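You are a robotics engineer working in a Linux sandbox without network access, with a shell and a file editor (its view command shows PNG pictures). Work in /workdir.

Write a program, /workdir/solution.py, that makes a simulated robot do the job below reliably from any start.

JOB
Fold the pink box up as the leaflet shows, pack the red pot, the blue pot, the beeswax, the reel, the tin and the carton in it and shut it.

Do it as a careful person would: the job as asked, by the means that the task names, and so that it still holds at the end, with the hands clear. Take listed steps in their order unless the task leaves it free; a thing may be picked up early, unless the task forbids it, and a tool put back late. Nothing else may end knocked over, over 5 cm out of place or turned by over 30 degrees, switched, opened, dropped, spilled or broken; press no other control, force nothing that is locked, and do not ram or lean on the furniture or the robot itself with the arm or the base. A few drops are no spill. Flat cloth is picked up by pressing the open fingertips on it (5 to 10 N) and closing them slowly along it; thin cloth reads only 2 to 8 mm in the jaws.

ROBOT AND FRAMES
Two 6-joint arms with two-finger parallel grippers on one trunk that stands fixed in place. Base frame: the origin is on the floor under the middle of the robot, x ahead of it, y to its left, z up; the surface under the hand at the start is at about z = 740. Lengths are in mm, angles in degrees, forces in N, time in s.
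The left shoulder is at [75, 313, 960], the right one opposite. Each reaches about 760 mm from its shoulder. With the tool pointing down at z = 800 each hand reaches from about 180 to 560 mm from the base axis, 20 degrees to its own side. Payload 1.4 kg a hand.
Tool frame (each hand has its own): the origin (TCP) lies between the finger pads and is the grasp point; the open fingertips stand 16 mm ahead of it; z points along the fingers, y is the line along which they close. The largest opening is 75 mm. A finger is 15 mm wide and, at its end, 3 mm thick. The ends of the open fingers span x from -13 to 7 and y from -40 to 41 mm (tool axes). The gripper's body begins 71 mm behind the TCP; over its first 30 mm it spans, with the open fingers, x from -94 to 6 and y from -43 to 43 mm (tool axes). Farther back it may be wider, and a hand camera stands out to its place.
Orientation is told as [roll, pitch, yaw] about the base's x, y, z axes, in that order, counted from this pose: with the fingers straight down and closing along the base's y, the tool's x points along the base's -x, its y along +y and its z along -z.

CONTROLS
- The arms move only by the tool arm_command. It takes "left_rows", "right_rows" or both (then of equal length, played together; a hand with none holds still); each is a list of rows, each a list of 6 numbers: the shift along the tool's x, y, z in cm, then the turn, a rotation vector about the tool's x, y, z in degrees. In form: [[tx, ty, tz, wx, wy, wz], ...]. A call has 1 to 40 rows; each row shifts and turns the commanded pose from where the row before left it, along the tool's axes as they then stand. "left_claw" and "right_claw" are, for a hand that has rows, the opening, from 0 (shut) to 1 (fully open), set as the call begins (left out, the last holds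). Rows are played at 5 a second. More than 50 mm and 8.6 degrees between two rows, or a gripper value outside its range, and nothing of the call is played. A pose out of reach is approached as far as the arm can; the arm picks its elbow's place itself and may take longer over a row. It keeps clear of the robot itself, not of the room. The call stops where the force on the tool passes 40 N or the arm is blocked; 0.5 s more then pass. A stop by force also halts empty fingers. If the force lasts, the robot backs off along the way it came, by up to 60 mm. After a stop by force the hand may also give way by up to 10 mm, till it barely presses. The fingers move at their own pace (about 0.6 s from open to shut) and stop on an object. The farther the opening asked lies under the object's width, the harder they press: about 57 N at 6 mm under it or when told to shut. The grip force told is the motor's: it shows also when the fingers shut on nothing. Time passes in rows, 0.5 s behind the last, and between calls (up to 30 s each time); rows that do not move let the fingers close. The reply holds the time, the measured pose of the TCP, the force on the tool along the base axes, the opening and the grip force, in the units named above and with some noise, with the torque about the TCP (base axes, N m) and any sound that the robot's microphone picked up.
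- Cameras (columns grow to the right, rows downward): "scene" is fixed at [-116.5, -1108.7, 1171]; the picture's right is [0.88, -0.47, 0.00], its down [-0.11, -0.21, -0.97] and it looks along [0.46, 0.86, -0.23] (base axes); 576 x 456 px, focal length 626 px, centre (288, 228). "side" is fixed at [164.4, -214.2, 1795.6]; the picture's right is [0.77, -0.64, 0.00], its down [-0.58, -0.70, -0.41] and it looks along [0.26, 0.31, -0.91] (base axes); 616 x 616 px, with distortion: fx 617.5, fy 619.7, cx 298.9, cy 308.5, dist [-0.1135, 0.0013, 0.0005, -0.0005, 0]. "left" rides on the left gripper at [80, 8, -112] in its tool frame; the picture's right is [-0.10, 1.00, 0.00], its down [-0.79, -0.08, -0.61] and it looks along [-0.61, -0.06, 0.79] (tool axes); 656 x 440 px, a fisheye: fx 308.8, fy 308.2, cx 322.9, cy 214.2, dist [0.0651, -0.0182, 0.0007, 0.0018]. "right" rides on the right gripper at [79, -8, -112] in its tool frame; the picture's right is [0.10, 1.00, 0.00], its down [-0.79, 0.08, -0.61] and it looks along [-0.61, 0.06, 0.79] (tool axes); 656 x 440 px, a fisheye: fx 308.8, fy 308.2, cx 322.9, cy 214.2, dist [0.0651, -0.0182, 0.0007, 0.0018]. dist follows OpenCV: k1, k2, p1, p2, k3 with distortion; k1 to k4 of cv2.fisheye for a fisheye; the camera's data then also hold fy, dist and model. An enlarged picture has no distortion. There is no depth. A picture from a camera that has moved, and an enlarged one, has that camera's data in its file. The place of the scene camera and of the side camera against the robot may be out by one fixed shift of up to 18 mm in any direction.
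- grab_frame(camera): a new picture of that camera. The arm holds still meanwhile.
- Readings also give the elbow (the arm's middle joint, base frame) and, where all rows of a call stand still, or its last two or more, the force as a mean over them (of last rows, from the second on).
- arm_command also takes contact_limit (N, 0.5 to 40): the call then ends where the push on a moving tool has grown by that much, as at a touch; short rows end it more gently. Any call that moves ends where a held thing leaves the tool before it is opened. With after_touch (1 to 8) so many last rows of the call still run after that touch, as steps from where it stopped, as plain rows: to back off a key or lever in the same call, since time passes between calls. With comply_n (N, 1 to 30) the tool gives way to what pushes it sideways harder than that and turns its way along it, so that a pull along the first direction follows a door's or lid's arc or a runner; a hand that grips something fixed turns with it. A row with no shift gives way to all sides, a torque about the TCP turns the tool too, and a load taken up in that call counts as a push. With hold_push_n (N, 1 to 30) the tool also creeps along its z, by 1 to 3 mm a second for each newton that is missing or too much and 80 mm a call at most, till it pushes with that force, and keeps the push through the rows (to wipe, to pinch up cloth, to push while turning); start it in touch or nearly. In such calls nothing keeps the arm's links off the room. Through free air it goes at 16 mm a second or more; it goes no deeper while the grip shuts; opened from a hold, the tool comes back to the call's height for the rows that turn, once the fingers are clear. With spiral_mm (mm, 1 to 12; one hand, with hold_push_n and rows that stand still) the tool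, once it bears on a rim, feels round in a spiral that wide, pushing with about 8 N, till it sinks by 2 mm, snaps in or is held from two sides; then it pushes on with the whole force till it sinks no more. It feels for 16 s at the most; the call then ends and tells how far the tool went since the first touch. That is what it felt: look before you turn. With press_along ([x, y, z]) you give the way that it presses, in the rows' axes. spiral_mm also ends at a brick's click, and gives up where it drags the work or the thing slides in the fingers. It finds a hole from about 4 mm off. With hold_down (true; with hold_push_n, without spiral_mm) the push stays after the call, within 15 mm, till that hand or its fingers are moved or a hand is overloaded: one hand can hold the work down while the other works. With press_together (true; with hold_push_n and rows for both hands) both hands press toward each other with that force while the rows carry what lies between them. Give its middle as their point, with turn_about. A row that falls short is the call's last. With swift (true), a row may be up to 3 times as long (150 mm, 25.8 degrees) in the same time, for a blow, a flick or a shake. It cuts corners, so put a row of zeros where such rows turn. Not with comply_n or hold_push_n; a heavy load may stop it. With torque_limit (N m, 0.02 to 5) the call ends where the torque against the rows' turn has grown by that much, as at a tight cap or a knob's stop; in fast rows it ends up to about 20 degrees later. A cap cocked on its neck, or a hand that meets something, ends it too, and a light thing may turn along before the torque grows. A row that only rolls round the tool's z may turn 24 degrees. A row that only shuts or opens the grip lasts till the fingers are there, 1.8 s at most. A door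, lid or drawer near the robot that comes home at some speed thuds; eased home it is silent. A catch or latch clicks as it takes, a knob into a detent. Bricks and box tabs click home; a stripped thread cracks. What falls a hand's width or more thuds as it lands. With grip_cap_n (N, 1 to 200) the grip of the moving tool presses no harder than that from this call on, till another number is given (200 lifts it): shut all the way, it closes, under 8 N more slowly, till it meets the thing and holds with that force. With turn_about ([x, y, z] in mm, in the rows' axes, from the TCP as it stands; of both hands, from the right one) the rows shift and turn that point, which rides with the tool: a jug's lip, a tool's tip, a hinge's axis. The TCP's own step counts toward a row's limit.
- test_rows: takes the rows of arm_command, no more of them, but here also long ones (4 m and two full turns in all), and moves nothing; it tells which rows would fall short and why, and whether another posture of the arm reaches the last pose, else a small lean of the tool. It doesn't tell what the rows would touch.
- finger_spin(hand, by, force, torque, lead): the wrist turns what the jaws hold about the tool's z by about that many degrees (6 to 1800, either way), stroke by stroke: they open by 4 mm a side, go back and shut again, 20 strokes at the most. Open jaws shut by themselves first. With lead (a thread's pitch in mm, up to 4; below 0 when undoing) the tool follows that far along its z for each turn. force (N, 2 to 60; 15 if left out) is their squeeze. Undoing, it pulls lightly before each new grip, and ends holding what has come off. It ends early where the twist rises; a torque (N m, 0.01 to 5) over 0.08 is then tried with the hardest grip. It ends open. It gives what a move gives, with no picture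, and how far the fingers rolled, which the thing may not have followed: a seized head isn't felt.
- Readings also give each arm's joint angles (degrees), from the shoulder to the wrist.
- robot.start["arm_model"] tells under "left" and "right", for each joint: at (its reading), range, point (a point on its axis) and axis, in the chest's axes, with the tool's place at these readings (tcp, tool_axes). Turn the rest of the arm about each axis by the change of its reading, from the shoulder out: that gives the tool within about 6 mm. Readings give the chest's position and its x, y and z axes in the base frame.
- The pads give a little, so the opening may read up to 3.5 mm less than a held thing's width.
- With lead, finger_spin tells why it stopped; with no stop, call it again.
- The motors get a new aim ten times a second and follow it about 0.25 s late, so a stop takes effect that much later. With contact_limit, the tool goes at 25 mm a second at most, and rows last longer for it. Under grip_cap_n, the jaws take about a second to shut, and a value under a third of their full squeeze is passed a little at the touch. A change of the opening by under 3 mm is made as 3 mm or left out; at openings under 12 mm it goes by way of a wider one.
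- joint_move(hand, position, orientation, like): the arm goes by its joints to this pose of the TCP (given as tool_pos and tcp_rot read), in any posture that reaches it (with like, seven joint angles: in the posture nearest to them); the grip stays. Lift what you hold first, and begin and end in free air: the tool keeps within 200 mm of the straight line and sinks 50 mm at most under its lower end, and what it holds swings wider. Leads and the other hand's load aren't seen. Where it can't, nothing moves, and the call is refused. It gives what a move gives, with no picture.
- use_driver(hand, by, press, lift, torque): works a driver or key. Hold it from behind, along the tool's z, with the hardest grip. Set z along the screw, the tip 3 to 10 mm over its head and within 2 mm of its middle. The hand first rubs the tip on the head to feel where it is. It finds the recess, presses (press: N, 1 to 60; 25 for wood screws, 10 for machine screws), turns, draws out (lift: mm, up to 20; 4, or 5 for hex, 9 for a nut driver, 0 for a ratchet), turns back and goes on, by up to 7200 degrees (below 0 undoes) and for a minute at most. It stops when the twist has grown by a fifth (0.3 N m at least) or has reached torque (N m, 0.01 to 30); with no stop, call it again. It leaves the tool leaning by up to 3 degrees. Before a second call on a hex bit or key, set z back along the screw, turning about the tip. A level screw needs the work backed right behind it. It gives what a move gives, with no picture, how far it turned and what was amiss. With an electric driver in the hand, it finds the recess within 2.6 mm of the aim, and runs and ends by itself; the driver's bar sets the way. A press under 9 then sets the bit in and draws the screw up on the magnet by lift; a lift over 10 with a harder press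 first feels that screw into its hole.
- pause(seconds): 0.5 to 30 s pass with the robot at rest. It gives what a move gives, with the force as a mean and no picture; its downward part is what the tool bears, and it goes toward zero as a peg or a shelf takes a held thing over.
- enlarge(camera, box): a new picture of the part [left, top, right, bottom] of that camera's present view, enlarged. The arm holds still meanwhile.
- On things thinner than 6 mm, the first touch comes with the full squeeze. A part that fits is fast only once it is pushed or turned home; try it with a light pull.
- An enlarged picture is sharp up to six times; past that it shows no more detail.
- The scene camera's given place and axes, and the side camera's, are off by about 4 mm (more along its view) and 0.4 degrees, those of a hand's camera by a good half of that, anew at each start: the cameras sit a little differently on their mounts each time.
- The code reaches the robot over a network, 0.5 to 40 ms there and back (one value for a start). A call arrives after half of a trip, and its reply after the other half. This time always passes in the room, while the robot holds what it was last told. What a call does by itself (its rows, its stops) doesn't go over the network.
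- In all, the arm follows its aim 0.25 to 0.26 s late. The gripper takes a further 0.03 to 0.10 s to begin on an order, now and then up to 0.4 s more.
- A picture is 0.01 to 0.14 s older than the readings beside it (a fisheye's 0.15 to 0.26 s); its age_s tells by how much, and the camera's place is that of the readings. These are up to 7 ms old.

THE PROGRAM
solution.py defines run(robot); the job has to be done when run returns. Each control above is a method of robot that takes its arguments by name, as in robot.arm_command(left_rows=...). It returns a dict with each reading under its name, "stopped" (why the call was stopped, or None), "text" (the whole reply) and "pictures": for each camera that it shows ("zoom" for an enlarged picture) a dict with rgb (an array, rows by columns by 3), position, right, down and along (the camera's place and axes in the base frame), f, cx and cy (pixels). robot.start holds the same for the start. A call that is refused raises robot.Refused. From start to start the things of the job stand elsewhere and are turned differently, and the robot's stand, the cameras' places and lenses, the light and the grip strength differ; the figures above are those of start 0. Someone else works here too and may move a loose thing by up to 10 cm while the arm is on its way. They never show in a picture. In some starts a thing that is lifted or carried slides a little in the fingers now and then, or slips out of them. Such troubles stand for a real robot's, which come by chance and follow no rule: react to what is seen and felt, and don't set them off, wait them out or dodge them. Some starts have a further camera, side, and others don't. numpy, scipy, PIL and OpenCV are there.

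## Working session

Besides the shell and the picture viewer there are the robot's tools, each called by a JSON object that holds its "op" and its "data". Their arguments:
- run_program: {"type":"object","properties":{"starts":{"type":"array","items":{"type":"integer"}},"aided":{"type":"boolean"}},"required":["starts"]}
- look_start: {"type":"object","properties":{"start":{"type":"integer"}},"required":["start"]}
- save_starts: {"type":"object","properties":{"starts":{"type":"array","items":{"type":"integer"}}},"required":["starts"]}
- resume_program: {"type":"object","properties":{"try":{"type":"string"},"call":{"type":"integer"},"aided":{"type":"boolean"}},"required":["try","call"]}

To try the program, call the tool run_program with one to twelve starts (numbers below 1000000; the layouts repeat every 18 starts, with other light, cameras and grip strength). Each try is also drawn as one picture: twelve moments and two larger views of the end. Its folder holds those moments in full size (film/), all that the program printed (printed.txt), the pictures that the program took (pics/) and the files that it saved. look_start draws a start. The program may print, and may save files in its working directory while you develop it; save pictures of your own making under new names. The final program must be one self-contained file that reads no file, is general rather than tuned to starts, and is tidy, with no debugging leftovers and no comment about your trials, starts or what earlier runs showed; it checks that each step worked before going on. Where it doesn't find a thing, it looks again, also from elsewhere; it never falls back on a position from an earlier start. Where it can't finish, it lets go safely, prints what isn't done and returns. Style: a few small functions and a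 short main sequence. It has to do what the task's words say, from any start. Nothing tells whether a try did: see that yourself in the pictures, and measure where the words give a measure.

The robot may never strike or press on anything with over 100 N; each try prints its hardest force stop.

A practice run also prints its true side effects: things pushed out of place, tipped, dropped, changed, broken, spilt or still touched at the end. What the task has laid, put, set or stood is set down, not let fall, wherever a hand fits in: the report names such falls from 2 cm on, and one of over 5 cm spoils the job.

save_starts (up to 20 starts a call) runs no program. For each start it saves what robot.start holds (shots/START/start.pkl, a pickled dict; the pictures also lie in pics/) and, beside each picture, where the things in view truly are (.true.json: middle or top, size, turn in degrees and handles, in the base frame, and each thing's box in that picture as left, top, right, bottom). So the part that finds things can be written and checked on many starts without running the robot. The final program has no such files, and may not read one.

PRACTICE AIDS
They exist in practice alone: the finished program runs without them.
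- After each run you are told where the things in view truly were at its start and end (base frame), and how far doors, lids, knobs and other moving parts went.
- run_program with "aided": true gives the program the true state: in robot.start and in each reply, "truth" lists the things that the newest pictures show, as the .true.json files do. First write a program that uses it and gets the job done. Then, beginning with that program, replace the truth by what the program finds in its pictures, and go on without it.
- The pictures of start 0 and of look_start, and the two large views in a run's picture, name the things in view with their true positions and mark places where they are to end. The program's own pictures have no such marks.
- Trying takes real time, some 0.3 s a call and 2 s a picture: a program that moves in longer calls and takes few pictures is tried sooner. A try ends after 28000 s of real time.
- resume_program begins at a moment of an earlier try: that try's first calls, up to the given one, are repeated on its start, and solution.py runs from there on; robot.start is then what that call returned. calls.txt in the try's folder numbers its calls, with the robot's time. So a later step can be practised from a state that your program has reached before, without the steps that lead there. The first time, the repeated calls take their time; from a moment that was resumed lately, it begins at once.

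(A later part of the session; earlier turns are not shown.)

{"op": "run_program", "data": {"starts": [115,116,117,118,119,120,121,122,123,124,125,126], "aided": true}}

```text
start 115: the program ran to its end; ended at 1432 s after 735 calls; force stops 0; side effects: none; picture: runs/114_start115/film.png
truly, at the start (base frame, mm): pink box middle [412.0, -73.0, 741.0], turned 14.0 degrees; red pot middle [551.0, 137.0, 751.0], turned 111.0 degrees; pink box inside top [412.0, -72.0, 743.0], turned 14.0 degrees; blue pot middle [646.0, 150.0, 751.0], turned 173.0 degrees; beeswax middle [608.0, -199.0, 749.0], turned 101.0 degrees; reel middle [554.0, 213.0, 750.0], turned -159.0 degrees; tin middle [645.0, -263.0, 749.0], turned -57.0 degrees; carton middle [617.0, -20.0, 750.0], turned -153.0 degrees; purple t-shirt middle [447.0, 569.0, 765.0], its own corners (two of the hem, then the upper outer ends) [[380.0, 567.0, 742.0], [446.0, 544.0, 767.0], [424.0, 649.0, 741.0], [426.0, 491.0, 741.0]], the middle of its top edge [517.0, 641.0, 741.0], 20% lying open; teal peg bar middle [436.0, -628.0, 753.0], turned -87.0 degrees; pink peg bar middle [486.0, -632.0, 753.0], turned 88.0 degrees; pink peg bar middle [536.0, -628.0, 753.0], turned -89.0 degrees; yellow peg bar middle [586.0, -632.0, 753.0], turned -87.0 degrees; pink box lid flap middle [341.0, 220.0, 741.0], turned to 0.0 degrees (shut 90.0, open 0.0); pink box inner wall middle [450.0, -229.0, 741.0], turned to 0.0 degrees (shut 90.0, open 0.0); pink box left front ear middle [339.0, -201.0, 741.0], turned to -0.0 degrees (shut 90.0, open 0.0)
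truly, at the end (base frame, mm): pink box middle [410.0, -40.0, 741.0], turned 2.0 degrees; red pot middle [441.0, 13.0, 754.0], turned 180.0 degrees; pink box inside top [410.0, -39.0, 743.0], turned 2.0 degrees; blue pot middle [382.0, 12.0, 754.0], turned 174.0 degrees; beeswax middle [378.0, -33.0, 752.0], turned -178.0 degrees; reel middle [434.0, -32.0, 753.0], turned -124.0 degrees; tin middle [446.0, -73.0, 752.0], turned 30.0 degrees; carton middle [387.0, -72.0, 753.0], turned 1.0 degrees; pink box lid middle [410.0, -33.0, 786.0], turned to 94.9 degrees (shut 90.0, open 0.0); pink box left lid wing middle [338.0, -38.0, 768.0], turned to 92.0 degrees (shut 90.0, open 0.0); pink box left side middle [333.0, -43.0, 766.0], turned to 89.7 degrees (shut 90.0, open 0.0); pink box wall top middle [413.0, -119.0, 790.0], turned to 87.6 degrees (shut 90.0, open 0.0); pink box left back ear middle [358.0, 37.0, 766.0], turned to 89.4 degrees (shut 90.0, open 0.0); pink box left front ear middle [365.0, -120.0, 766.0], turned to 89.6 degrees (shut 90.0, open 0.0); pink box inner wall middle [412.0, -115.0, 766.0], turned to 91.5 degrees (shut 90.0, open 0.0); pink box back wall middle [407.0, 42.0, 766.0], turned to 87.5 degrees (shut 90.0, open 0.0)
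truly, parts that move: pink box lid flap turns from 90 (shut) to 0 (open) degrees: 0 at the start, 0 to 114.2 on the way, 84.8 at the end; pink box inner wall turns from 90 (shut) to 0 (open) degrees: 0 at the start, 0 to 110.8 on the way, 91.5 at the end; pink box left front ear turns from 90 (shut) to 0 (open) degrees: -0 at the start, -64.3 to 172.1 on the way, 89.6 at the end; pink box left lid wing turns from 90 (shut) to 0 (open) degrees: 0 at the start, 0 to 172 on the way, 92 at the end; pink box lid turns from 90 (shut) to 0 (open) degrees: 0 at the start, -0.6 to 94.9 on the way, 94.9 at the end; pink box left side turns from 90 (shut) to 0 (open) degrees: -0 at the start, -0 to 157.8 on the way, 89.7 at the end; pink box left back ear turns from 90 (shut) to 0 (open) degrees: 0 at the start, -64.3 to 172.1 on the way, 89.4 at the end; pink box back wall turns from 90 (shut) to 0 (open) degrees: -0 at the start, -0.4 to 90.5 on the way, 87.5 at the end

start 116: the program ran to its end; ended at 1403 s after 738 calls; force stops 0; side effects: none; picture: runs/114_start116/film.png
truly, at the start (base frame, mm): pink box middle [324.0, 176.0, 741.0], turned 8.0 degrees; red pot middle [560.0, 324.0, 751.0], turned 172.0 degrees; pink box inside top [324.0, 177.0, 743.0], turned 8.0 degrees; blue pot middle [518.0, -55.0, 751.0], turned -170.0 degrees; beeswax middle [541.0, -194.0, 749.0], turned 87.0 degrees; reel middle [422.0, -47.0, 750.0], turned 11.0 degrees; tin middle [593.0, 135.0, 749.0], turned 139.0 degrees; carton middle [611.0, -126.0, 750.0], turned 103.0 degrees; pink box front wall middle [338.0, 71.0, 741.0], turned to -0.0 degrees (shut 90.0, open 0.0); pink box left side middle [224.0, 162.0, 741.0], turned to -0.0 degrees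 (shut 90.0, open 0.0); pink box wall top middle [342.0, 44.0, 741.0], turned to -0.0 degrees (shut 90.0, open 0.0); pink box left front ear middle [239.0, 55.0, 741.0], turned to -0.0 degrees (shut 90.0, open 0.0); pink box inner wall middle [346.0, 17.0, 741.0], turned to 0.0 degrees (shut 90.0, open 0.0); pink box right side middle [424.0, 189.0, 741.0], turned to -0.0 degrees (shut 90.0, open 0.0); pink box back wall middle [309.0, 280.0, 741.0], turned to -0.0 degrees (shut 90.0, open 0.0); pink box right front ear middle [438.0, 83.0, 741.0], turned to -0.0 degrees (shut 90.0, open 0.0)
truly, at the end (base frame, mm): pink box middle [389.0, -39.0, 741.0], turned -2.0 degrees; red pot middle [425.0, 10.0, 754.0], turned -178.0 degrees; pink box inside top [389.0, -38.0, 743.0], turned -2.0 degrees; blue pot middle [362.0, 12.0, 754.0], turned 152.0 degrees; beeswax middle [360.0, -32.0, 752.0], turned 164.0 degrees; reel middle [414.0, -32.0, 753.0], turned 67.0 degrees; tin middle [423.0, -75.0, 752.0], turned 129.0 degrees; carton middle [363.0, -71.0, 753.0], turned 179.0 degrees; pink box lid middle [389.0, -32.0, 786.0], turned to 94.9 degrees (shut 90.0, open 0.0); pink box left lid wing middle [318.0, -33.0, 768.0], turned to 93.5 degrees (shut 90.0, open 0.0); pink box left side middle [312.0, -37.0, 766.0], turned to 89.9 degrees (shut 90.0, open 0.0); pink box wall top middle [387.0, -118.0, 790.0], turned to 87.4 degrees (shut 90.0, open 0.0); pink box left back ear middle [342.0, 40.0, 766.0], turned to 89.5 degrees (shut 90.0, open 0.0); pink box left front ear middle [339.0, -116.0, 766.0], turned to 89.6 degrees (shut 90.0, open 0.0); pink box inner wall middle [387.0, -114.0, 766.0], turned to 91.7 degrees (shut 90.0, open 0.0); pink box back wall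 middle [391.0, 43.0, 766.0], turned to 87.6 degrees (shut 90.0, open 0.0)
truly, parts that move: pink box front wall turns from 90 (shut) to 0 (open) degrees: -0 at the start, -0.3 to 90.6 on the way, 89.4 at the end; pink box left side turns from 90 (shut) to 0 (open) degrees: -0 at the start, -0 to 160.6 on the way, 89.9 at the end; pink box wall top turns from 90 (shut) to 0 (open) degrees: -0 at the start, -0 to 97.9 on the way, 87.4 at the end; pink box left front ear turns from 90 (shut) to 0 (open) degrees: -0 at the start, -76.1 to 172.1 on the way, 89.6 at the end; pink box inner wall turns from 90 (shut) to 0 (open) degrees: 0 at the start, 0 to 110.1 on the way, 91.7 at the end; pink box right side turns from 90 (shut) to 0 (open) degrees: -0 at the start, -0 to 148.6 on the way, 90.7 at the end; pink box back wall turns from 90 (shut) to 0 (open) degrees: -0 at the start, -0.3 to 90.5 on the way, 87.6 at the end; pink box right front ear turns from 90 (shut) to 0 (open) degrees: -0 at the start, -36.1 to 172.1 on the way, 89.6 at the end

start 117: the program ran to its end; ended at 1437 s after 741 calls; force stops 0; side effects: none; picture: runs/114_start117/film.png
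truly, at the start (base frame, mm): pink box middle [319.0, -103.0, 741.0], turned -27.0 degrees; red pot middle [523.0, 231.0, 751.0], turned -126.0 degrees; pink box inside top [319.0, -102.0, 743.0], turned -27.0 degrees; blue pot middle [585.0, 121.0, 751.0], turned 155.0 degrees; beeswax middle [546.0, -232.0, 749.0], turned -90.0 degrees; reel middle [559.0, -3.0, 750.0], turned 125.0 degrees; tin middle [618.0, -243.0, 749.0], turned -37.0 degrees; carton middle [573.0, -173.0, 750.0], turned 151.0 degrees; pink box right front ear middle [360.0, -245.0, 741.0], turned to -0.0 degrees (shut 90.0, open 0.0); pink box right side middle [409.0, -149.0, 741.0], turned to -0.0 degrees (shut 90.0, open 0.0); pink box front wall middle [271.0, -198.0, 741.0], turned to -0.0 degrees (shut 90.0, open 0.0); pink box wall top middle [259.0, -222.0, 741.0], turned to -0.0 degrees (shut 90.0, open 0.0); pink box inner wall middle [247.0, -246.0, 741.0], turned to 0.0 degrees (shut 90.0, open 0.0); purple t-shirt middle [347.0, 619.0, 765.0], its own corners (two of the hem, then the upper outer ends) [[280.0, 617.0, 742.0], [346.0, 594.0, 767.0], [324.0, 699.0, 741.0], [326.0, 541.0, 741.0]], the middle of its top edge [417.0, 691.0, 741.0], 20% lying open; pink box right back ear middle [456.0, -55.0, 741.0], turned to 0.0 degrees (shut 90.0, open 0.0); pink box left front ear middle [181.0, -154.0, 741.0], turned to -0.0 degrees (shut 90.0, open 0.0)
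truly, at the end (base frame, mm): pink box middle [389.0, -41.0, 741.0], turned -4.0 degrees; red pot middle [427.0, 6.0, 754.0], turned -106.0 degrees; pink box inside top [389.0, -39.0, 743.0], turned -4.0 degrees; blue pot middle [365.0, 17.0, 754.0], turned 131.0 degrees; beeswax middle [362.0, -25.0, 752.0], turned -8.0 degrees; reel middle [416.0, -36.0, 753.0], turned -132.0 degrees; tin middle [425.0, -81.0, 752.0], turned 40.0 degrees; carton middle [366.0, -64.0, 753.0], turned 176.0 degrees; pink box lid middle [390.0, -34.0, 786.0], turned to 94.9 degrees (shut 90.0, open 0.0); pink box left lid wing middle [319.0, -31.0, 768.0], turned to 93.4 degrees (shut 90.0, open 0.0); pink box wall top middle [384.0, -119.0, 790.0], turned to 88.1 degrees (shut 90.0, open 0.0); pink box left side middle [313.0, -35.0, 766.0], turned to 89.6 degrees (shut 90.0, open 0.0); pink box left back ear middle [345.0, 41.0, 766.0], turned to 89.6 degrees (shut 90.0, open 0.0); pink box left front ear middle [336.0, -116.0, 766.0], turned to 89.6 degrees (shut 90.0, open 0.0); pink box inner wall middle [384.0, -115.0, 766.0], turned to 91.1 degrees (shut 90.0, open 0.0); pink box back wall middle [395.0, 42.0, 766.0], turned to 87.6 degrees (shut 90.0, open 0.0)
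truly, parts that move: pink box right front ear turns from 90 (shut) to 0 (open) degrees: -0 at the start, -38.1 to 172.1 on the way, 89.6 at the end; pink box right side turns from 90 (shut) to 0 (open) degrees: -0 at the start, -0 to 149.1 on the way, 89.1 at the end; pink box front wall turns from 90 (shut) to 0 (open) degrees: -0 at the start, -0.3 to 90.6 on the way, 89.4 at the end; pink box wall top turns from 90 (shut) to 0 (open) degrees: -0 at the start, -0.3 to 97.4 on the way, 88.1 at the end; pink box inner wall turns from 90 (shut) to 0 (open) degrees: 0 at the start, 0 to 103.8 on the way, 91.1 at the end; pink box right back ear turns from 90 (shut) to 0 (open) degrees: 0 at the start, -32.9 to 172.1 on the way, 91.4 at the end; pink box left front ear turns from 90 (shut) to 0 (open) degrees: -0 at the start, -63.3 to 172.1 on the way, 89.6 at the end; pink box left lid wing turns from 90 (shut) to 0 (open) degrees: 0 at the start, 0 to 172 on the way, 93.4 at the end

start 118: the program ran to its end; ended at 1392 s after 723 calls; force stops 0; side effects: none; picture: runs/114_start118/film.png
truly, at the start (base frame, mm): pink box middle [385.0, -80.0, 741.0], turned 35.0 degrees; red pot middle [520.0, 87.0, 751.0], turned -170.0 degrees; pink box inside top [384.0, -79.0, 743.0], turned 35.0 degrees; blue pot middle [618.0, -32.0, 751.0], turned -13.0 degrees; beeswax middle [597.0, -348.0, 749.0], turned -140.0 degrees; reel middle [644.0, 39.0, 750.0], turned 1.0 degrees; tin middle [636.0, -142.0, 749.0], turned 119.0 degrees; carton middle [597.0, -238.0, 750.0], turned 83.0 degrees; pink box left front ear middle [364.0, -226.0, 741.0], turned to -0.0 degrees (shut 90.0, open 0.0); pink box wall top middle [461.0, -189.0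, 741.0], turned to -0.0 degrees (shut 90.0, open 0.0); pink box inner wall middle [477.0, -211.0, 741.0], turned to 0.0 degrees (shut 90.0, open 0.0); pink box front wall middle [446.0, -167.0, 741.0], turned to -0.0 degrees (shut 90.0, open 0.0); pink box lid middle [266.0, 88.0, 741.0], turned to -0.0 degrees (shut 90.0, open 0.0); pink box right lid wing middle [338.0, 143.0, 741.0], turned to 0.0 degrees (shut 90.0, open 0.0); pink box back wall middle [324.0, 6.0, 741.0], turned to -0.0 degrees (shut 90.0, open 0.0); pink box right back ear middle [406.0, 64.0, 741.0], turned to 0.0 degrees (shut 90.0, open 0.0)
truly, at the end (base frame, mm): pink box middle [400.0, -46.0, 741.0], turned 4.0 degrees; red pot middle [428.0, 10.0, 754.0], turned 174.0 degrees; pink box inside top [400.0, -44.0, 743.0], turned 4.0 degrees; blue pot middle [366.0, 8.0, 754.0], turned 19.0 degrees; reel middle [425.0, -36.0, 753.0], turned 9.0 degrees; tin middle [439.0, -76.0, 752.0], turned -58.0 degrees; carton middle [379.0, -77.0, 753.0], turned -178.0 degrees; pink box lid middle [399.0, -39.0, 786.0], turned to 94.8 degrees (shut 90.0, open 0.0); pink box left lid wing middle [329.0, -46.0, 768.0], turned to 93.1 degrees (shut 90.0, open 0.0); pink box left side middle [323.0, -51.0, 766.0], turned to 89.8 degrees (shut 90.0, open 0.0); pink box wall top middle [405.0, -124.0, 790.0], turned to 87.9 degrees (shut 90.0, open 0.0); pink box left back ear middle [345.0, 29.0, 766.0], turned to 89.4 degrees (shut 90.0, open 0.0); pink box left front ear middle [358.0, -127.0, 766.0], turned to 89.6 degrees (shut 90.0, open 0.0); pink box back wall middle [394.0, 37.0, 766.0], turned to 87.5 degrees (shut 90.0, open 0.0); pink box inner wall middle [405.0, -120.0, 766.0], turned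 to 91.3 degrees (shut 90.0, open 0.0); pink box lid flap middle [405.0, -116.0, 764.0], turned to 84.8 degrees (shut 90.0, open 0.0)
truly, parts that move: pink box left front ear turns from 90 (shut) to 0 (open) degrees: -0 at the start, -74.6 to 172.1 on the way, 89.6 at the end; pink box wall top turns from 90 (shut) to 0 (open) degrees: -0 at the start, -0.6 to 97.3 on the way, 87.9 at the end; pink box inner wall turns from 90 (shut) to 0 (open) degrees: 0 at the start, 0 to 108.3 on the way, 91.3 at the end; pink box front wall turns from 90 (shut) to 0 (open) degrees: -0 at the start, -0.3 to 90.6 on the way, 89.4 at the end; pink box lid turns from 90 (shut) to 0 (open) degrees: -0 at the start, -0.6 to 94.9 on the way, 94.8 at the end; pink box right lid wing turns from 90 (shut) to 0 (open) degrees: 0 at the start, 0 to 172 on the way, 94.3 at the end; pink box back wall turns from 90 (shut) to 0 (open) degrees: -0 at the start, -0.2 to 90.6 on the way, 87.5 at the end; pink box right back ear turns from 90 (shut) to 0 (open) degrees: 0 at the start, -31.3 to 172.1 on the way, 90 at the end

start 119: the program ran to its end; ended at 1393 s after 728 calls; force stops 0; side effects: none; picture: runs/114_start119/film.png
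truly, at the start (base frame, mm): pink box middle [307.0, 42.0, 741.0], turned -12.0 degrees; red pot middle [547.0, 51.0, 751.0], turned -177.0 degrees; pink box inside top [308.0, 43.0, 743.0], turned -12.0 degrees; blue pot middle [491.0, -21.0, 751.0], turned -96.0 degrees; beeswax middle [432.0, -231.0, 749.0], turned -154.0 degrees; reel middle [560.0, -120.0, 750.0], turned 85.0 degrees; tin middle [303.0, -294.0, 749.0], turned 46.0 degrees; carton middle [479.0, -148.0, 750.0], turned 46.0 degrees; pink box inner wall middle [273.0, -115.0, 741.0], turned to 0.0 degrees (shut 90.0, open 0.0); pink box right front ear middle [382.0, -85.0, 741.0], turned to -0.0 degrees (shut 90.0, open 0.0); pink box wall top middle [279.0, -88.0, 741.0], turned to -0.0 degrees (shut 90.0, open 0.0); pink box front wall middle [285.0, -62.0, 741.0], turned to -0.0 degrees (shut 90.0, open 0.0); pink box left side middle [209.0, 63.0, 741.0], turned to -0.0 degrees (shut 90.0, open 0.0); pink box back wall middle [330.0, 145.0, 741.0], turned to -0.0 degrees (shut 90.0, open 0.0); pink box left back ear middle [232.0, 166.0, 741.0], turned to 0.0 degrees (shut 90.0, open 0.0); pink box left front ear middle [186.0, -42.0, 741.0], turned to -0.0 degrees (shut 90.0, open 0.0)
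truly, at the end (base frame, mm): pink box middle [383.0, -26.0, 741.0], turned -2.0 degrees; pink box inside top [383.0, -24.0, 743.0], turned -2.0 degrees; blue pot middle [357.0, 25.0, 754.0], turned -40.0 degrees; beeswax middle [355.0, -13.0, 752.0], turned -67.0 degrees; reel middle [410.0, -22.0, 753.0], turned 152.0 degrees; tin middle [419.0, -64.0, 752.0], turned -152.0 degrees; carton middle [360.0, -52.0, 753.0], turned 178.0 degrees; pink box lid middle [383.0, -19.0, 786.0], turned to 94.6 degrees (shut 90.0, open 0.0); pink box left lid wing middle [312.0, -19.0, 768.0], turned to 92.8 degrees (shut 90.0, open 0.0); pink box wall top middle [380.0, -104.0, 790.0], turned to 86.5 degrees (shut 90.0, open 0.0); pink box left side middle [306.0, -23.0, 766.0], turned to 89.6 degrees (shut 90.0, open 0.0); pink box left back ear middle [336.0, 54.0, 766.0], turned to 89.8 degrees (shut 90.0, open 0.0); pink box left front ear middle [333.0, -103.0, 766.0], turned to 89.6 degrees (shut 90.0, open 0.0); pink box inner wall middle [381.0, -101.0, 766.0], turned to 92.6 degrees (shut 90.0, open 0.0); pink box back wall middle [386.0, 57.0, 766.0], turned to 87.8 degrees (shut 90.0, open 0.0); pink box lid flap middle [381.0, -96.0, 763.0], turned to 85.2 degrees (shut 90.0, open 0.0)
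truly, parts that move: pink box inner wall turns from 90 (shut) to 0 (open) degrees: 0 at the start, 0 to 112.2 on the way, 92.6 at the end; pink box right front ear turns from 90 (shut) to 0 (open) degrees: -0 at the start, -37.7 to 172.1 on the way, 89.6 at the end; pink box wall top turns from 90 (shut) to 0 (open) degrees: -0 at the start, -0.9 to 97.3 on the way, 86.5 at the end; pink box front wall turns from 90 (shut) to 0 (open) degrees: -0 at the start, -0.3 to 90.6 on the way, 89.4 at the end; pink box left side turns from 90 (shut) to 0 (open) degrees: -0 at the start, -0 to 160 on the way, 89.6 at the end; pink box back wall turns from 90 (shut) to 0 (open) degrees: -0 at the start, -0.3 to 90.6 on the way, 87.8 at the end; pink box left back ear turns from 90 (shut) to 0 (open) degrees: 0 at the start, -72.5 to 172.1 on the way, 89.8 at the end; pink box left front ear turns from 90 (shut) to 0 (open) degrees: -0 at the start, -72.5 to 172.1 on the way, 89.6 at the end

start 120: the program ran to its end; ended at 1311 s after 688 calls; force stops 0; side effects: none; picture: runs/114_start120/film.png
truly, at the start (base frame, mm): pink box middle [285.0, -112.0, 741.0], turned -23.0 degrees; red pot middle [505.0, 179.0, 751.0], turned 114.0 degrees; pink box inside top [286.0, -110.0, 743.0], turned -23.0 degrees; blue pot middle [501.0, -157.0, 751.0], turned 128.0 degrees; beeswax middle [439.0, -246.0, 749.0], turned -161.0 degrees; reel middle [536.0, -9.0, 750.0], turned 95.0 degrees; tin middle [536.0, -76.0, 749.0], turned -42.0 degrees; carton middle [546.0, -291.0, 750.0], turned -161.0 degrees; pink box right front ear middle [335.0, -250.0, 741.0], turned to -0.0 degrees (shut 90.0, open 0.0); pink box wall top middle [233.0, -234.0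, 741.0], turned to -0.0 degrees (shut 90.0, open 0.0); pink box front wall middle [244.0, -209.0, 741.0], turned to -0.0 degrees (shut 90.0, open 0.0); pink box inner wall middle [222.0, -259.0, 741.0], turned to 0.0 degrees (shut 90.0, open 0.0); pink box right side middle [378.0, -151.0, 741.0], turned to -0.0 degrees (shut 90.0, open 0.0); pink box left front ear middle [151.0, -171.0, 741.0], turned to -0.0 degrees (shut 90.0, open 0.0); purple t-shirt middle [347.0, 569.0, 765.0], its own corners (two of the hem, then the upper outer ends) [[280.0, 567.0, 742.0], [346.0, 544.0, 767.0], [324.0, 649.0, 741.0], [326.0, 491.0, 741.0]], the middle of its top edge [417.0, 641.0, 741.0], 20% lying open; pink box left side middle [193.0, -72.0, 741.0], turned to -0.0 degrees (shut 90.0, open 0.0)
truly, at the end (base frame, mm): pink box middle [387.0, -42.0, 741.0], turned -2.0 degrees; red pot middle [421.0, 8.0, 754.0], turned 33.0 degrees; pink box inside top [387.0, -41.0, 743.0], turned -2.0 degrees; blue pot middle [360.0, 9.0, 754.0], turned -163.0 degrees; beeswax middle [358.0, -31.0, 752.0], turned -84.0 degrees; reel middle [412.0, -34.0, 753.0], turned 152.0 degrees; tin middle [421.0, -76.0, 752.0], turned 21.0 degrees; carton middle [362.0, -68.0, 753.0], turned -2.0 degrees; pink box lid middle [387.0, -35.0, 786.0], turned to 94.8 degrees (shut 90.0, open 0.0); pink box left lid wing middle [316.0, -35.0, 768.0], turned to 93.5 degrees (shut 90.0, open 0.0); pink box left side middle [310.0, -39.0, 766.0], turned to 89.7 degrees (shut 90.0, open 0.0); pink box wall top middle [384.0, -121.0, 790.0], turned to 87.2 degrees (shut 90.0, open 0.0); pink box left back ear middle [340.0, 38.0, 766.0], turned to 89.8 degrees (shut 90.0, open 0.0); pink box left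 front ear middle [336.0, -119.0, 766.0], turned to 89.6 degrees (shut 90.0, open 0.0); pink box inner wall middle [384.0, -117.0, 766.0], turned to 91.9 degrees (shut 90.0, open 0.0); pink box back wall middle [390.0, 40.0, 766.0], turned to 87.5 degrees (shut 90.0, open 0.0)
truly, parts that move: pink box right front ear turns from 90 (shut) to 0 (open) degrees: -0 at the start, -37.6 to 172.1 on the way, 89.6 at the end; pink box wall top turns from 90 (shut) to 0 (open) degrees: -0 at the start, -0 to 97.4 on the way, 87.2 at the end; pink box front wall turns from 90 (shut) to 0 (open) degrees: -0 at the start, -0.2 to 90.6 on the way, 89.4 at the end; pink box inner wall turns from 90 (shut) to 0 (open) degrees: 0 at the start, 0 to 110.2 on the way, 91.9 at the end; pink box right side turns from 90 (shut) to 0 (open) degrees: -0 at the start, -0 to 149.1 on the way, 89.9 at the end; pink box left front ear turns from 90 (shut) to 0 (open) degrees: -0 at the start, -69.5 to 172.1 on the way, 89.6 at the end; pink box left side turns from 90 (shut) to 0 (open) degrees: -0 at the start, -0 to 159.4 on the way, 89.7 at the end; pink box left lid wing turns from 90 (shut) to 0 (open) degrees: 0 at the start, 0 to 172 on the way, 93.5 at the end

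start 121: the program ran to its end; ended at 1502 s after 752 calls; force stops 0; side effects: none; picture: runs/114_start121/film.png
truly, at the start (base frame, mm): pink box middle [424.0, -62.0, 741.0], turned 14.0 degrees; red pot middle [666.0, 247.0, 751.0], turned 114.0 degrees; pink box inside top [424.0, -61.0, 743.0], turned 14.0 degrees; blue pot middle [684.0, -33.0, 751.0], turned -118.0 degrees; beeswax middle [643.0, -243.0, 749.0], turned -15.0 degrees; reel middle [586.0, 102.0, 750.0], turned -136.0 degrees; tin middle [755.0, -243.0, 749.0], turned -14.0 degrees; carton middle [690.0, -113.0, 750.0], turned -94.0 degrees; pink box left lid wing middle [286.0, 119.0, 741.0], turned to 0.0 degrees (shut 90.0, open 0.0); pink box left front ear middle [353.0, -191.0, 741.0], turned to -0.0 degrees (shut 90.0, open 0.0); pink box lid middle [375.0, 138.0, 741.0], turned to 0.0 degrees (shut 90.0, open 0.0); pink box left back ear middle [301.0, 16.0, 741.0], turned to 0.0 degrees (shut 90.0, open 0.0); pink box left side middle [327.0, -86.0, 741.0], turned to -0.0 degrees (shut 90.0, open 0.0); pink box front wall middle [450.0, -165.0, 741.0], turned to -0.0 degrees (shut 90.0, open 0.0); pink box wall top middle [456.0, -191.0, 741.0], turned to -0.0 degrees (shut 90.0, open 0.0); pink box back wall middle [399.0, 40.0, 741.0], turned to -0.0 degrees (shut 90.0, open 0.0)
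truly, at the end (base frame, mm): pink box middle [395.0, -45.0, 741.0], turned 1.0 degrees; red pot middle [429.0, 6.0, 754.0], turned 101.0 degrees; pink box inside top [395.0, -43.0, 743.0], turned 1.0 degrees; blue pot middle [366.0, 5.0, 754.0], turned -50.0 degrees; beeswax middle [363.0, -35.0, 752.0], turned 64.0 degrees; reel middle [422.0, -36.0, 753.0], turned -123.0 degrees; tin middle [433.0, -77.0, 752.0], turned 70.0 degrees; carton middle [374.0, -75.0, 753.0], turned 1.0 degrees; pink box lid middle [395.0, -38.0, 786.0], turned to 94.8 degrees (shut 90.0, open 0.0); pink box left lid wing middle [325.0, -41.0, 768.0], turned to 93.9 degrees (shut 90.0, open 0.0); pink box left side middle [319.0, -46.0, 766.0], turned to 89.6 degrees (shut 90.0, open 0.0); pink box wall top middle [397.0, -123.0, 790.0], turned to 86.9 degrees (shut 90.0, open 0.0); pink box left back ear middle [344.0, 32.0, 766.0], turned to 89.9 degrees (shut 90.0, open 0.0); pink box left front ear middle [349.0, -124.0, 766.0], turned to 89.6 degrees (shut 90.0, open 0.0); pink box back wall middle [394.0, 38.0, 766.0], turned to 87.6 degrees (shut 90.0, open 0.0); pink box inner wall middle [397.0, -120.0, 766.0], turned to 92.2 degrees (shut 90.0, open 0.0)
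truly, parts that move: pink box left lid wing turns from 90 (shut) to 0 (open) degrees: 0 at the start, 0 to 172 on the way, 93.9 at the end; pink box left front ear turns from 90 (shut) to 0 (open) degrees: -0 at the start, -75 to 172.1 on the way, 89.6 at the end; pink box lid turns from 90 (shut) to 0 (open) degrees: 0 at the start, -0.7 to 94.8 on the way, 94.8 at the end; pink box left back ear turns from 90 (shut) to 0 (open) degrees: 0 at the start, -75 to 172.1 on the way, 89.9 at the end; pink box left side turns from 90 (shut) to 0 (open) degrees: -0 at the start, -0 to 160.5 on the way, 89.6 at the end; pink box front wall turns from 90 (shut) to 0 (open) degrees: -0 at the start, -0.3 to 90.6 on the way, 89.4 at the end; pink box wall top turns from 90 (shut) to 0 (open) degrees: -0 at the start, -0.3 to 97.3 on the way, 86.9 at the end; pink box back wall turns from 90 (shut) to 0 (open) degrees: -0 at the start, -0.8 to 90.5 on the way, 87.6 at the end

start 122: the program ran to its end; ended at 1309 s after 682 calls; force stops 0; side effects: none; picture: runs/114_start122/film.png
truly, at the start (base frame, mm): pink box middle [288.0, -92.0, 741.0], turned 17.0 degrees; red pot middle [436.0, 96.0, 751.0], turned 14.0 degrees; pink box inside top [287.0, -91.0, 743.0], turned 17.0 degrees; blue pot middle [499.0, -81.0, 751.0], turned -133.0 degrees; beeswax middle [481.0, -156.0, 749.0], turned 38.0 degrees; reel middle [466.0, 20.0, 750.0], turned -159.0 degrees; tin middle [560.0, 40.0, 749.0], turned 65.0 degrees; carton middle [500.0, -267.0, 750.0], turned 54.0 degrees; pink box inner wall middle [334.0, -246.0, 741.0], turned to 0.0 degrees (shut 90.0, open 0.0); pink box wall top middle [326.0, -220.0, 741.0], turned to -0.0 degrees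 (shut 90.0, open 0.0); pink box front wall middle [318.0, -194.0, 741.0], turned to -0.0 degrees (shut 90.0, open 0.0); pink box left front ear middle [222.0, -224.0, 741.0], turned to -0.0 degrees (shut 90.0, open 0.0); pink box right front ear middle [415.0, -167.0, 741.0], turned to -0.0 degrees (shut 90.0, open 0.0); pink box lid middle [229.0, 105.0, 741.0], turned to 0.0 degrees (shut 90.0, open 0.0); pink box back wall middle [258.0, 9.0, 741.0], turned to -0.0 degrees (shut 90.0, open 0.0); pink box right lid wing middle [315.0, 134.0, 741.0], turned to 0.0 degrees (shut 90.0, open 0.0)
truly, at the end (base frame, mm): pink box middle [400.0, -37.0, 741.0], turned 1.0 degrees; pink box inside top [399.0, -35.0, 743.0], turned 1.0 degrees; blue pot middle [370.0, 15.0, 754.0], turned -68.0 degrees; beeswax middle [369.0, -29.0, 752.0], turned 114.0 degrees; reel middle [425.0, -31.0, 753.0], turned -107.0 degrees; tin middle [437.0, -72.0, 752.0], turned 105.0 degrees; carton middle [376.0, -68.0, 753.0], turned 180.0 degrees; pink box lid middle [399.0, -30.0, 786.0], turned to 94.9 degrees (shut 90.0, open 0.0); pink box left lid wing middle [328.0, -34.0, 768.0], turned to 92.6 degrees (shut 90.0, open 0.0); pink box left side middle [323.0, -39.0, 766.0], turned to 89.7 degrees (shut 90.0, open 0.0); pink box wall top middle [401.0, -116.0, 790.0], turned to 87.1 degrees (shut 90.0, open 0.0); purple t-shirt middle [347.0, 519.0, 765.0], its own corners (two of the hem, then the upper outer ends) [[280.0, 517.0, 742.0], [346.0, 494.0, 767.0], [324.0, 599.0, 741.0], [326.0, 441.0, 741.0]], the middle of its top edge [417.0, 591.0, 741.0], 20% lying open; pink box left back ear middle [348.0, 40.0, 766.0], turned to 89.4 degrees (shut 90.0, open 0.0); pink box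 left front ear middle [354.0, -117.0, 766.0], turned to 89.6 degrees (shut 90.0, open 0.0); pink box back wall middle [398.0, 45.0, 766.0], turned to 87.5 degrees (shut 90.0, open 0.0); pink box inner wall middle [401.0, -112.0, 766.0], turned to 92.0 degrees (shut 90.0, open 0.0)
truly, parts that move: pink box inner wall turns from 90 (shut) to 0 (open) degrees: 0 at the start, 0 to 110.9 on the way, 92 at the end; pink box wall top turns from 90 (shut) to 0 (open) degrees: -0 at the start, -0.5 to 97.3 on the way, 87.1 at the end; pink box front wall turns from 90 (shut) to 0 (open) degrees: -0 at the start, -0.3 to 90.6 on the way, 89.4 at the end; pink box left front ear turns from 90 (shut) to 0 (open) degrees: -0 at the start, -77.2 to 172.1 on the way, 89.6 at the end; pink box right front ear turns from 90 (shut) to 0 (open) degrees: -0 at the start, -40.5 to 172.1 on the way, 89.6 at the end; pink box lid turns from 90 (shut) to 0 (open) degrees: 0 at the start, -0.6 to 94.9 on the way, 94.9 at the end; pink box back wall turns from 90 (shut) to 0 (open) degrees: -0 at the start, -0.2 to 90.6 on the way, 87.5 at the end; pink box right lid wing turns from 90 (shut) to 0 (open) degrees: 0 at the start, 0 to 172 on the way, 95 at the end

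start 123: the program ran to its end; ended at 1638 s after 860 calls; force stops 0; side effects: none; picture: runs/114_start123/film.png
truly, at the start (base frame, mm): pink box middle [404.0, 57.0, 741.0], turned 10.0 degrees; red pot middle [595.0, -12.0, 751.0], turned 144.0 degrees; pink box inside top [404.0, 58.0, 743.0], turned 10.0 degrees; blue pot middle [632.0, 244.0, 751.0], turned -16.0 degrees; beeswax middle [653.0, -191.0, 749.0], turned 149.0 degrees; reel middle [719.0, 375.0, 750.0], turned -98.0 degrees; tin middle [609.0, -107.0, 749.0], turned 29.0 degrees; carton middle [610.0, 83.0, 750.0], turned 93.0 degrees; pink box left front ear middle [325.0, -67.0, 741.0], turned to -0.0 degrees (shut 90.0, open 0.0); pink box lid middle [367.0, 259.0, 741.0], turned to 0.0 degrees (shut 90.0, open 0.0); pink box back wall middle [385.0, 161.0, 741.0], turned to -0.0 degrees (shut 90.0, open 0.0); pink box left lid wing middle [278.0, 246.0, 741.0], turned to 0.0 degrees (shut 90.0, open 0.0); pink box left back ear middle [287.0, 142.0, 741.0], turned to 0.0 degrees (shut 90.0, open 0.0); pink box inner wall middle [433.0, -101.0, 741.0], turned to 0.0 degrees (shut 90.0, open 0.0); pink box wall top middle [428.0, -74.0, 741.0], turned to -0.0 degrees (shut 90.0, open 0.0); pink box front wall middle [423.0, -48.0, 741.0], turned to -0.0 degrees (shut 90.0, open 0.0)
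truly, at the end (base frame, mm): pink box middle [409.0, -28.0, 741.0], turned 1.0 degrees; red pot middle [443.0, 23.0, 754.0], turned -154.0 degrees; pink box inside top [409.0, -27.0, 743.0], turned 1.0 degrees; blue pot middle [380.0, 24.0, 754.0], turned -33.0 degrees; beeswax middle [379.0, -16.0, 752.0], turned -122.0 degrees; reel middle [436.0, -21.0, 753.0], turned -63.0 degrees; tin middle [447.0, -64.0, 752.0], turned 101.0 degrees; carton middle [386.0, -61.0, 753.0], turned -180.0 degrees; pink box lid middle [409.0, -21.0, 786.0], turned to 94.9 degrees (shut 90.0, open 0.0); pink box left lid wing middle [338.0, -25.0, 768.0], turned to 93.1 degrees (shut 90.0, open 0.0); pink box left side middle [333.0, -30.0, 766.0], turned to 89.7 degrees (shut 90.0, open 0.0); pink box wall top middle [411.0, -107.0, 790.0], turned to 86.8 degrees (shut 90.0, open 0.0); pink box left back ear middle [358.0, 49.0, 766.0], turned to 89.8 degrees (shut 90.0, open 0.0); pink box left front ear middle [364.0, -108.0, 766.0], turned to 89.6 degrees (shut 90.0, open 0.0); pink box inner wall middle [411.0, -103.0, 766.0], turned to 92.3 degrees (shut 90.0, open 0.0); pink box lid flap middle [411.0, -99.0, 763.0], turned to 84.8 degrees (shut 90.0, open 0.0)
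truly, parts that move: pink box left front ear turns from 90 (shut) to 0 (open) degrees: -0 at the start, -54.9 to 172.1 on the way, 89.6 at the end; pink box lid turns from 90 (shut) to 0 (open) degrees: 0 at the start, -0.6 to 94.9 on the way, 94.9 at the end; pink box back wall turns from 90 (shut) to 0 (open) degrees: -0 at the start, -0.6 to 90.6 on the way, 87.7 at the end; pink box left lid wing turns from 90 (shut) to 0 (open) degrees: 0 at the start, 0 to 172 on the way, 93.1 at the end; pink box left back ear turns from 90 (shut) to 0 (open) degrees: 0 at the start, -54.8 to 172.1 on the way, 89.8 at the end; pink box inner wall turns from 90 (shut) to 0 (open) degrees: 0 at the start, 0 to 112 on the way, 92.3 at the end; pink box wall top turns from 90 (shut) to 0 (open) degrees: -0 at the start, -0.3 to 97.6 on the way, 86.8 at the end; pink box front wall turns from 90 (shut) to 0 (open) degrees: -0 at the start, -0.3 to 90.6 on the way, 89.4 at the end

start 124: the program ran to its end; ended at 1633 s after 878 calls; force stops 0; side effects: none; picture: runs/114_start124/film.png
truly, at the start (base frame, mm): pink box middle [462.0, -127.0, 741.0], turned -166.0 degrees; red pot middle [476.0, 275.0, 751.0], turned -64.0 degrees; pink box inside top [462.0, -129.0, 743.0], turned -166.0 degrees; blue pot middle [627.0, -89.0, 751.0], turned -79.0 degrees; beeswax middle [689.0, -218.0, 749.0], turned 65.0 degrees; reel middle [616.0, 245.0, 750.0], turned 15.0 degrees; tin middle [667.0, 145.0, 749.0], turned -60.0 degrees; carton middle [596.0, 100.0, 750.0], turned 91.0 degrees; pink box right front ear middle [338.0, -48.0, 741.0], turned to -0.0 degrees (shut 90.0, open 0.0); pink box right side middle [364.0, -152.0, 741.0], turned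 to 0.0 degrees (shut 90.0, open 0.0); pink box front wall middle [436.0, -25.0, 741.0], turned to -0.0 degrees (shut 90.0, open 0.0); pink box wall top middle [429.0, 2.0, 741.0], turned to 0.0 degrees (shut 90.0, open 0.0); pink box inner wall middle [423.0, 28.0, 741.0], turned to 0.0 degrees (shut 90.0, open 0.0); pink box right back ear middle [390.0, -254.0, 741.0], turned to 0.0 degrees (shut 90.0, open 0.0); pink box back wall middle [488.0, -230.0, 741.0], turned to -0.0 degrees (shut 90.0, open 0.0); pink box left front ear middle [533.0, 1.0, 741.0], turned to -0.0 degrees (shut 90.0, open 0.0)
truly, at the end (base frame, mm): pink box middle [406.0, 22.0, 741.0], turned 180.0 degrees; red pot middle [372.0, -31.0, 754.0], turned -150.0 degrees; pink box inside top [406.0, 20.0, 743.0], turned 180.0 degrees; blue pot middle [434.0, -32.0, 754.0], turned -114.0 degrees; beeswax middle [440.0, 16.0, 752.0], turned 35.0 degrees; reel middle [383.0, 11.0, 753.0], turned -69.0 degrees; tin middle [371.0, 57.0, 752.0], turned -134.0 degrees; carton middle [429.0, 58.0, 753.0], turned 1.0 degrees; pink box lid middle [406.0, 15.0, 787.0], turned to 94.6 degrees (shut 90.0, open 0.0); pink box right lid wing middle [334.0, 18.0, 768.0], turned to 92.6 degrees (shut 90.0, open 0.0); pink box right side middle [329.0, 22.0, 766.0], turned to 89.8 degrees (shut 90.0, open 0.0); pink box wall top middle [406.0, 101.0, 790.0], turned to 86.8 degrees (shut 90.0, open 0.0); pink box right back ear middle [356.0, -56.0, 766.0], turned to 89.4 degrees (shut 90.0, open 0.0); pink box inner wall middle [406.0, 97.0, 766.0], turned to 92.4 degrees (shut 90.0, open 0.0); pink box back wall middle [405.0, -61.0, 766.0], turned to 87.5 degrees (shut 90.0, open 0.0); pink box lid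 flap middle [406.0, 92.0, 764.0], turned to 85.1 degrees (shut 90.0, open 0.0)
truly, parts that move: pink box right front ear turns from 90 (shut) to 0 (open) degrees: -0 at the start, -78.2 to 172.1 on the way, 89.6 at the end; pink box right side turns from 90 (shut) to 0 (open) degrees: 0 at the start, 0 to 161 on the way, 89.8 at the end; pink box front wall turns from 90 (shut) to 0 (open) degrees: -0 at the start, -0.2 to 90.6 on the way, 89.4 at the end; pink box wall top turns from 90 (shut) to 0 (open) degrees: 0 at the start, -0.8 to 97.4 on the way, 86.8 at the end; pink box inner wall turns from 90 (shut) to 0 (open) degrees: 0 at the start, 0 to 111 on the way, 92.4 at the end; pink box right back ear turns from 90 (shut) to 0 (open) degrees: 0 at the start, -78.2 to 172.1 on the way, 89.4 at the end; pink box back wall turns from 90 (shut) to 0 (open) degrees: -0 at the start, -0.4 to 90.6 on the way, 87.5 at the end; pink box left front ear turns from 90 (shut) to 0 (open) degrees: -0 at the start, -38.7 to 172.1 on the way, 89.6 at the end

start 125: the program ran to its end; ended at 1367 s after 705 calls; force stops 0; side effects: none; picture: runs/114_start125/film.png
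truly, at the start (base frame, mm): pink box middle [349.0, -269.0, 741.0], turned 24.0 degrees; red pot middle [406.0, 26.0, 751.0], turned -104.0 degrees; pink box inside top [348.0, -267.0, 743.0], turned 24.0 degrees; blue pot middle [499.0, -97.0, 751.0], turned 158.0 degrees; beeswax middle [435.0, -55.0, 749.0], turned 82.0 degrees; reel middle [482.0, 64.0, 750.0], turned -45.0 degrees; tin middle [568.0, -268.0, 749.0], turned -70.0 degrees; carton middle [557.0, -331.0, 750.0], turned 164.0 degrees; pink box front wall middle [391.0, -366.0, 741.0], turned to -0.0 degrees (shut 90.0, open 0.0); pink box wall top middle [402.0, -391.0, 741.0], turned to -0.0 degrees (shut 90.0, open 0.0); pink box left front ear middle [300.0, -408.0, 741.0], turned to -0.0 degrees (shut 90.0, open 0.0); pink box inner wall middle [413.0, -415.0, 741.0], turned to -0.0 degrees (shut 90.0, open 0.0); pink box left side middle [257.0, -309.0, 741.0], turned to -0.0 degrees (shut 90.0, open 0.0); purple t-shirt middle [347.0, 519.0, 765.0], its own corners (two of the hem, then the upper outer ends) [[280.0, 517.0, 742.0], [346.0, 494.0, 767.0], [324.0, 599.0, 741.0], [326.0, 441.0, 741.0]], the middle of its top edge [417.0, 591.0, 741.0], 20% lying open; pink box right front ear middle [484.0, -327.0, 741.0], turned to -0.0 degrees (shut 90.0, open 0.0); pink box right side middle [441.0, -228.0, 741.0], turned to -0.0 degrees (shut 90.0, open 0.0)
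truly, at the end (base frame, mm): pink box middle [393.0, -29.0, 741.0], turned -2.0 degrees; red pot middle [428.0, 19.0, 754.0], turned -62.0 degrees; pink box inside top [393.0, -27.0, 743.0], turned -2.0 degrees; blue pot middle [366.0, 24.0, 754.0], turned -140.0 degrees; beeswax middle [363.0, -15.0, 752.0], turned 125.0 degrees; reel middle [417.0, -23.0, 753.0], turned -26.0 degrees; tin middle [428.0, -65.0, 752.0], turned 13.0 degrees; carton middle [366.0, -53.0, 753.0], turned 178.0 degrees; pink box lid middle [393.0, -22.0, 786.0], turned to 94.9 degrees (shut 90.0, open 0.0); pink box left lid wing middle [322.0, -21.0, 768.0], turned to 92.9 degrees (shut 90.0, open 0.0); pink box wall top middle [390.0, -107.0, 790.0], turned to 86.9 degrees (shut 90.0, open 0.0); purple t-shirt middle [347.0, 519.0, 765.0], its own corners (two of the hem, then the upper outer ends) [[280.0, 517.0, 742.0], [346.0, 494.0, 767.0], [324.0, 599.0, 741.0], [326.0, 441.0, 741.0]], the middle of its top edge [417.0, 591.0, 741.0], 20% lying open; pink box left side middle [316.0, -26.0, 766.0], turned to 89.7 degrees (shut 90.0, open 0.0); pink box left back ear middle [347.0, 51.0, 766.0], turned to 89.4 degrees (shut 90.0, open 0.0); pink box left front ear middle [342.0, -105.0, 766.0], turned to 89.6 degrees (shut 90.0, open 0.0); pink box inner wall middle [390.0, -104.0, 766.0], turned to 92.3 degrees (shut 90.0, open 0.0)
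truly, parts that move: pink box front wall turns from 90 (shut) to 0 (open) degrees: -0 at the start, -0.2 to 90.6 on the way, 89.4 at the end; pink box wall top turns from 90 (shut) to 0 (open) degrees: -0 at the start, -0 to 97.5 on the way, 86.9 at the end; pink box left front ear turns from 90 (shut) to 0 (open) degrees: -0 at the start, -75.6 to 172.1 on the way, 89.6 at the end; pink box inner wall turns from 90 (shut) to 0 (open) degrees: -0 at the start, -0 to 108.2 on the way, 92.3 at the end; pink box left side turns from 90 (shut) to 0 (open) degrees: -0 at the start, -0 to 160.6 on the way, 89.7 at the end; pink box right front ear turns from 90 (shut) to 0 (open) degrees: -0 at the start, -38.8 to 172.1 on the way, 89.6 at the end; pink box right side turns from 90 (shut) to 0 (open) degrees: -0 at the start, -0 to 149.3 on the way, 90.7 at the end; pink box right lid wing turns from 90 (shut) to 0 (open) degrees: 0 at the start, 0 to 172 on the way, 94.7 at the end

start 126: the program ran to its end; ended at 1454 s after 753 calls; force stops 0; side effects: none; picture: runs/114_start126/film.png
truly, at the start (base frame, mm): pink box middle [386.0, -24.0, 741.0], turned 5.0 degrees; red pot middle [537.0, 235.0, 751.0], turned -177.0 degrees; pink box inside top [386.0, -22.0, 743.0], turned 5.0 degrees; blue pot middle [512.0, 352.0, 751.0], turned 20.0 degrees; beeswax middle [591.0, -194.0, 749.0], turned 19.0 degrees; reel middle [608.0, 58.0, 750.0], turned 126.0 degrees; tin middle [535.0, 51.0, 749.0], turned -180.0 degrees; carton middle [607.0, -77.0, 750.0], turned 64.0 degrees; pink box left front ear middle [295.0, -139.0, 741.0], turned to -0.0 degrees (shut 90.0, open 0.0); pink box left side middle [286.0, -32.0, 741.0], turned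 to -0.0 degrees (shut 90.0, open 0.0); pink box front wall middle [395.0, -129.0, 741.0], turned to -0.0 degrees (shut 90.0, open 0.0); pink box wall top middle [398.0, -156.0, 741.0], turned to -0.0 degrees (shut 90.0, open 0.0); pink box inner wall middle [400.0, -183.0, 741.0], turned to 0.0 degrees (shut 90.0, open 0.0); purple t-shirt middle [447.0, 669.0, 765.0], its own corners (two of the hem, then the upper outer ends) [[380.0, 667.0, 742.0], [446.0, 644.0, 767.0], [424.0, 749.0, 741.0], [426.0, 591.0, 741.0]], the middle of its top edge [517.0, 741.0, 741.0], 20% lying open; pink box left back ear middle [277.0, 73.0, 741.0], turned to 0.0 degrees (shut 90.0, open 0.0); pink box right front ear middle [496.0, -122.0, 741.0], turned to -0.0 degrees (shut 90.0, open 0.0)
truly, at the end (base frame, mm): pink box middle [399.0, -43.0, 741.0], turned 0.0 degrees; red pot middle [433.0, 9.0, 754.0], turned 172.0 degrees; pink box inside top [399.0, -41.0, 743.0], turned 0.0 degrees; blue pot middle [369.0, 14.0, 754.0], turned -22.0 degrees; beeswax middle [368.0, -36.0, 752.0], turned 99.0 degrees; reel middle [427.0, -35.0, 753.0], turned 143.0 degrees; tin middle [437.0, -76.0, 752.0], turned -122.0 degrees; carton middle [377.0, -77.0, 753.0], turned -180.0 degrees; pink box lid middle [399.0, -36.0, 786.0], turned to 94.8 degrees (shut 90.0, open 0.0); pink box left lid wing middle [328.0, -37.0, 768.0], turned to 93.5 degrees (shut 90.0, open 0.0); pink box left side middle [322.0, -42.0, 766.0], turned to 89.6 degrees (shut 90.0, open 0.0); pink box wall top middle [398.0, -121.0, 790.0], turned to 86.9 degrees (shut 90.0, open 0.0); pink box left back ear middle [350.0, 36.0, 766.0], turned to 90.1 degrees (shut 90.0, open 0.0); pink box left front ear middle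 [351.0, -121.0, 766.0], turned to 89.6 degrees (shut 90.0, open 0.0); pink box back wall middle [400.0, 40.0, 766.0], turned to 87.6 degrees (shut 90.0, open 0.0); pink box inner wall middle [398.0, -117.0, 766.0], turned to 92.2 degrees (shut 90.0, open 0.0)
truly, parts that move: pink box left front ear turns from 90 (shut) to 0 (open) degrees: -0 at the start, -74.7 to 172.1 on the way, 89.6 at the end; pink box left side turns from 90 (shut) to 0 (open) degrees: -0 at the start, -0 to 160.4 on the way, 89.6 at the end; pink box front wall turns from 90 (shut) to 0 (open) degrees: -0 at the start, -0.3 to 90.6 on the way, 89.4 at the end; pink box wall top turns from 90 (shut) to 0 (open) degrees: -0 at the start, -0.2 to 97.4 on the way, 86.9 at the end; pink box inner wall turns from 90 (shut) to 0 (open) degrees: 0 at the start, 0 to 107 on the way, 92.2 at the end; pink box left back ear turns from 90 (shut) to 0 (open) degrees: 0 at the start, -74.6 to 172.1 on the way, 90.1 at the end; pink box right front ear turns from 90 (shut) to 0 (open) degrees: -0 at the start, -38.1 to 172.1 on the way, 89.6 at the end; pink box left lid wing turns from 90 (shut) to 0 (open) degrees: 0 at the start, 0 to 172 on the way, 93.5 at the end
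```

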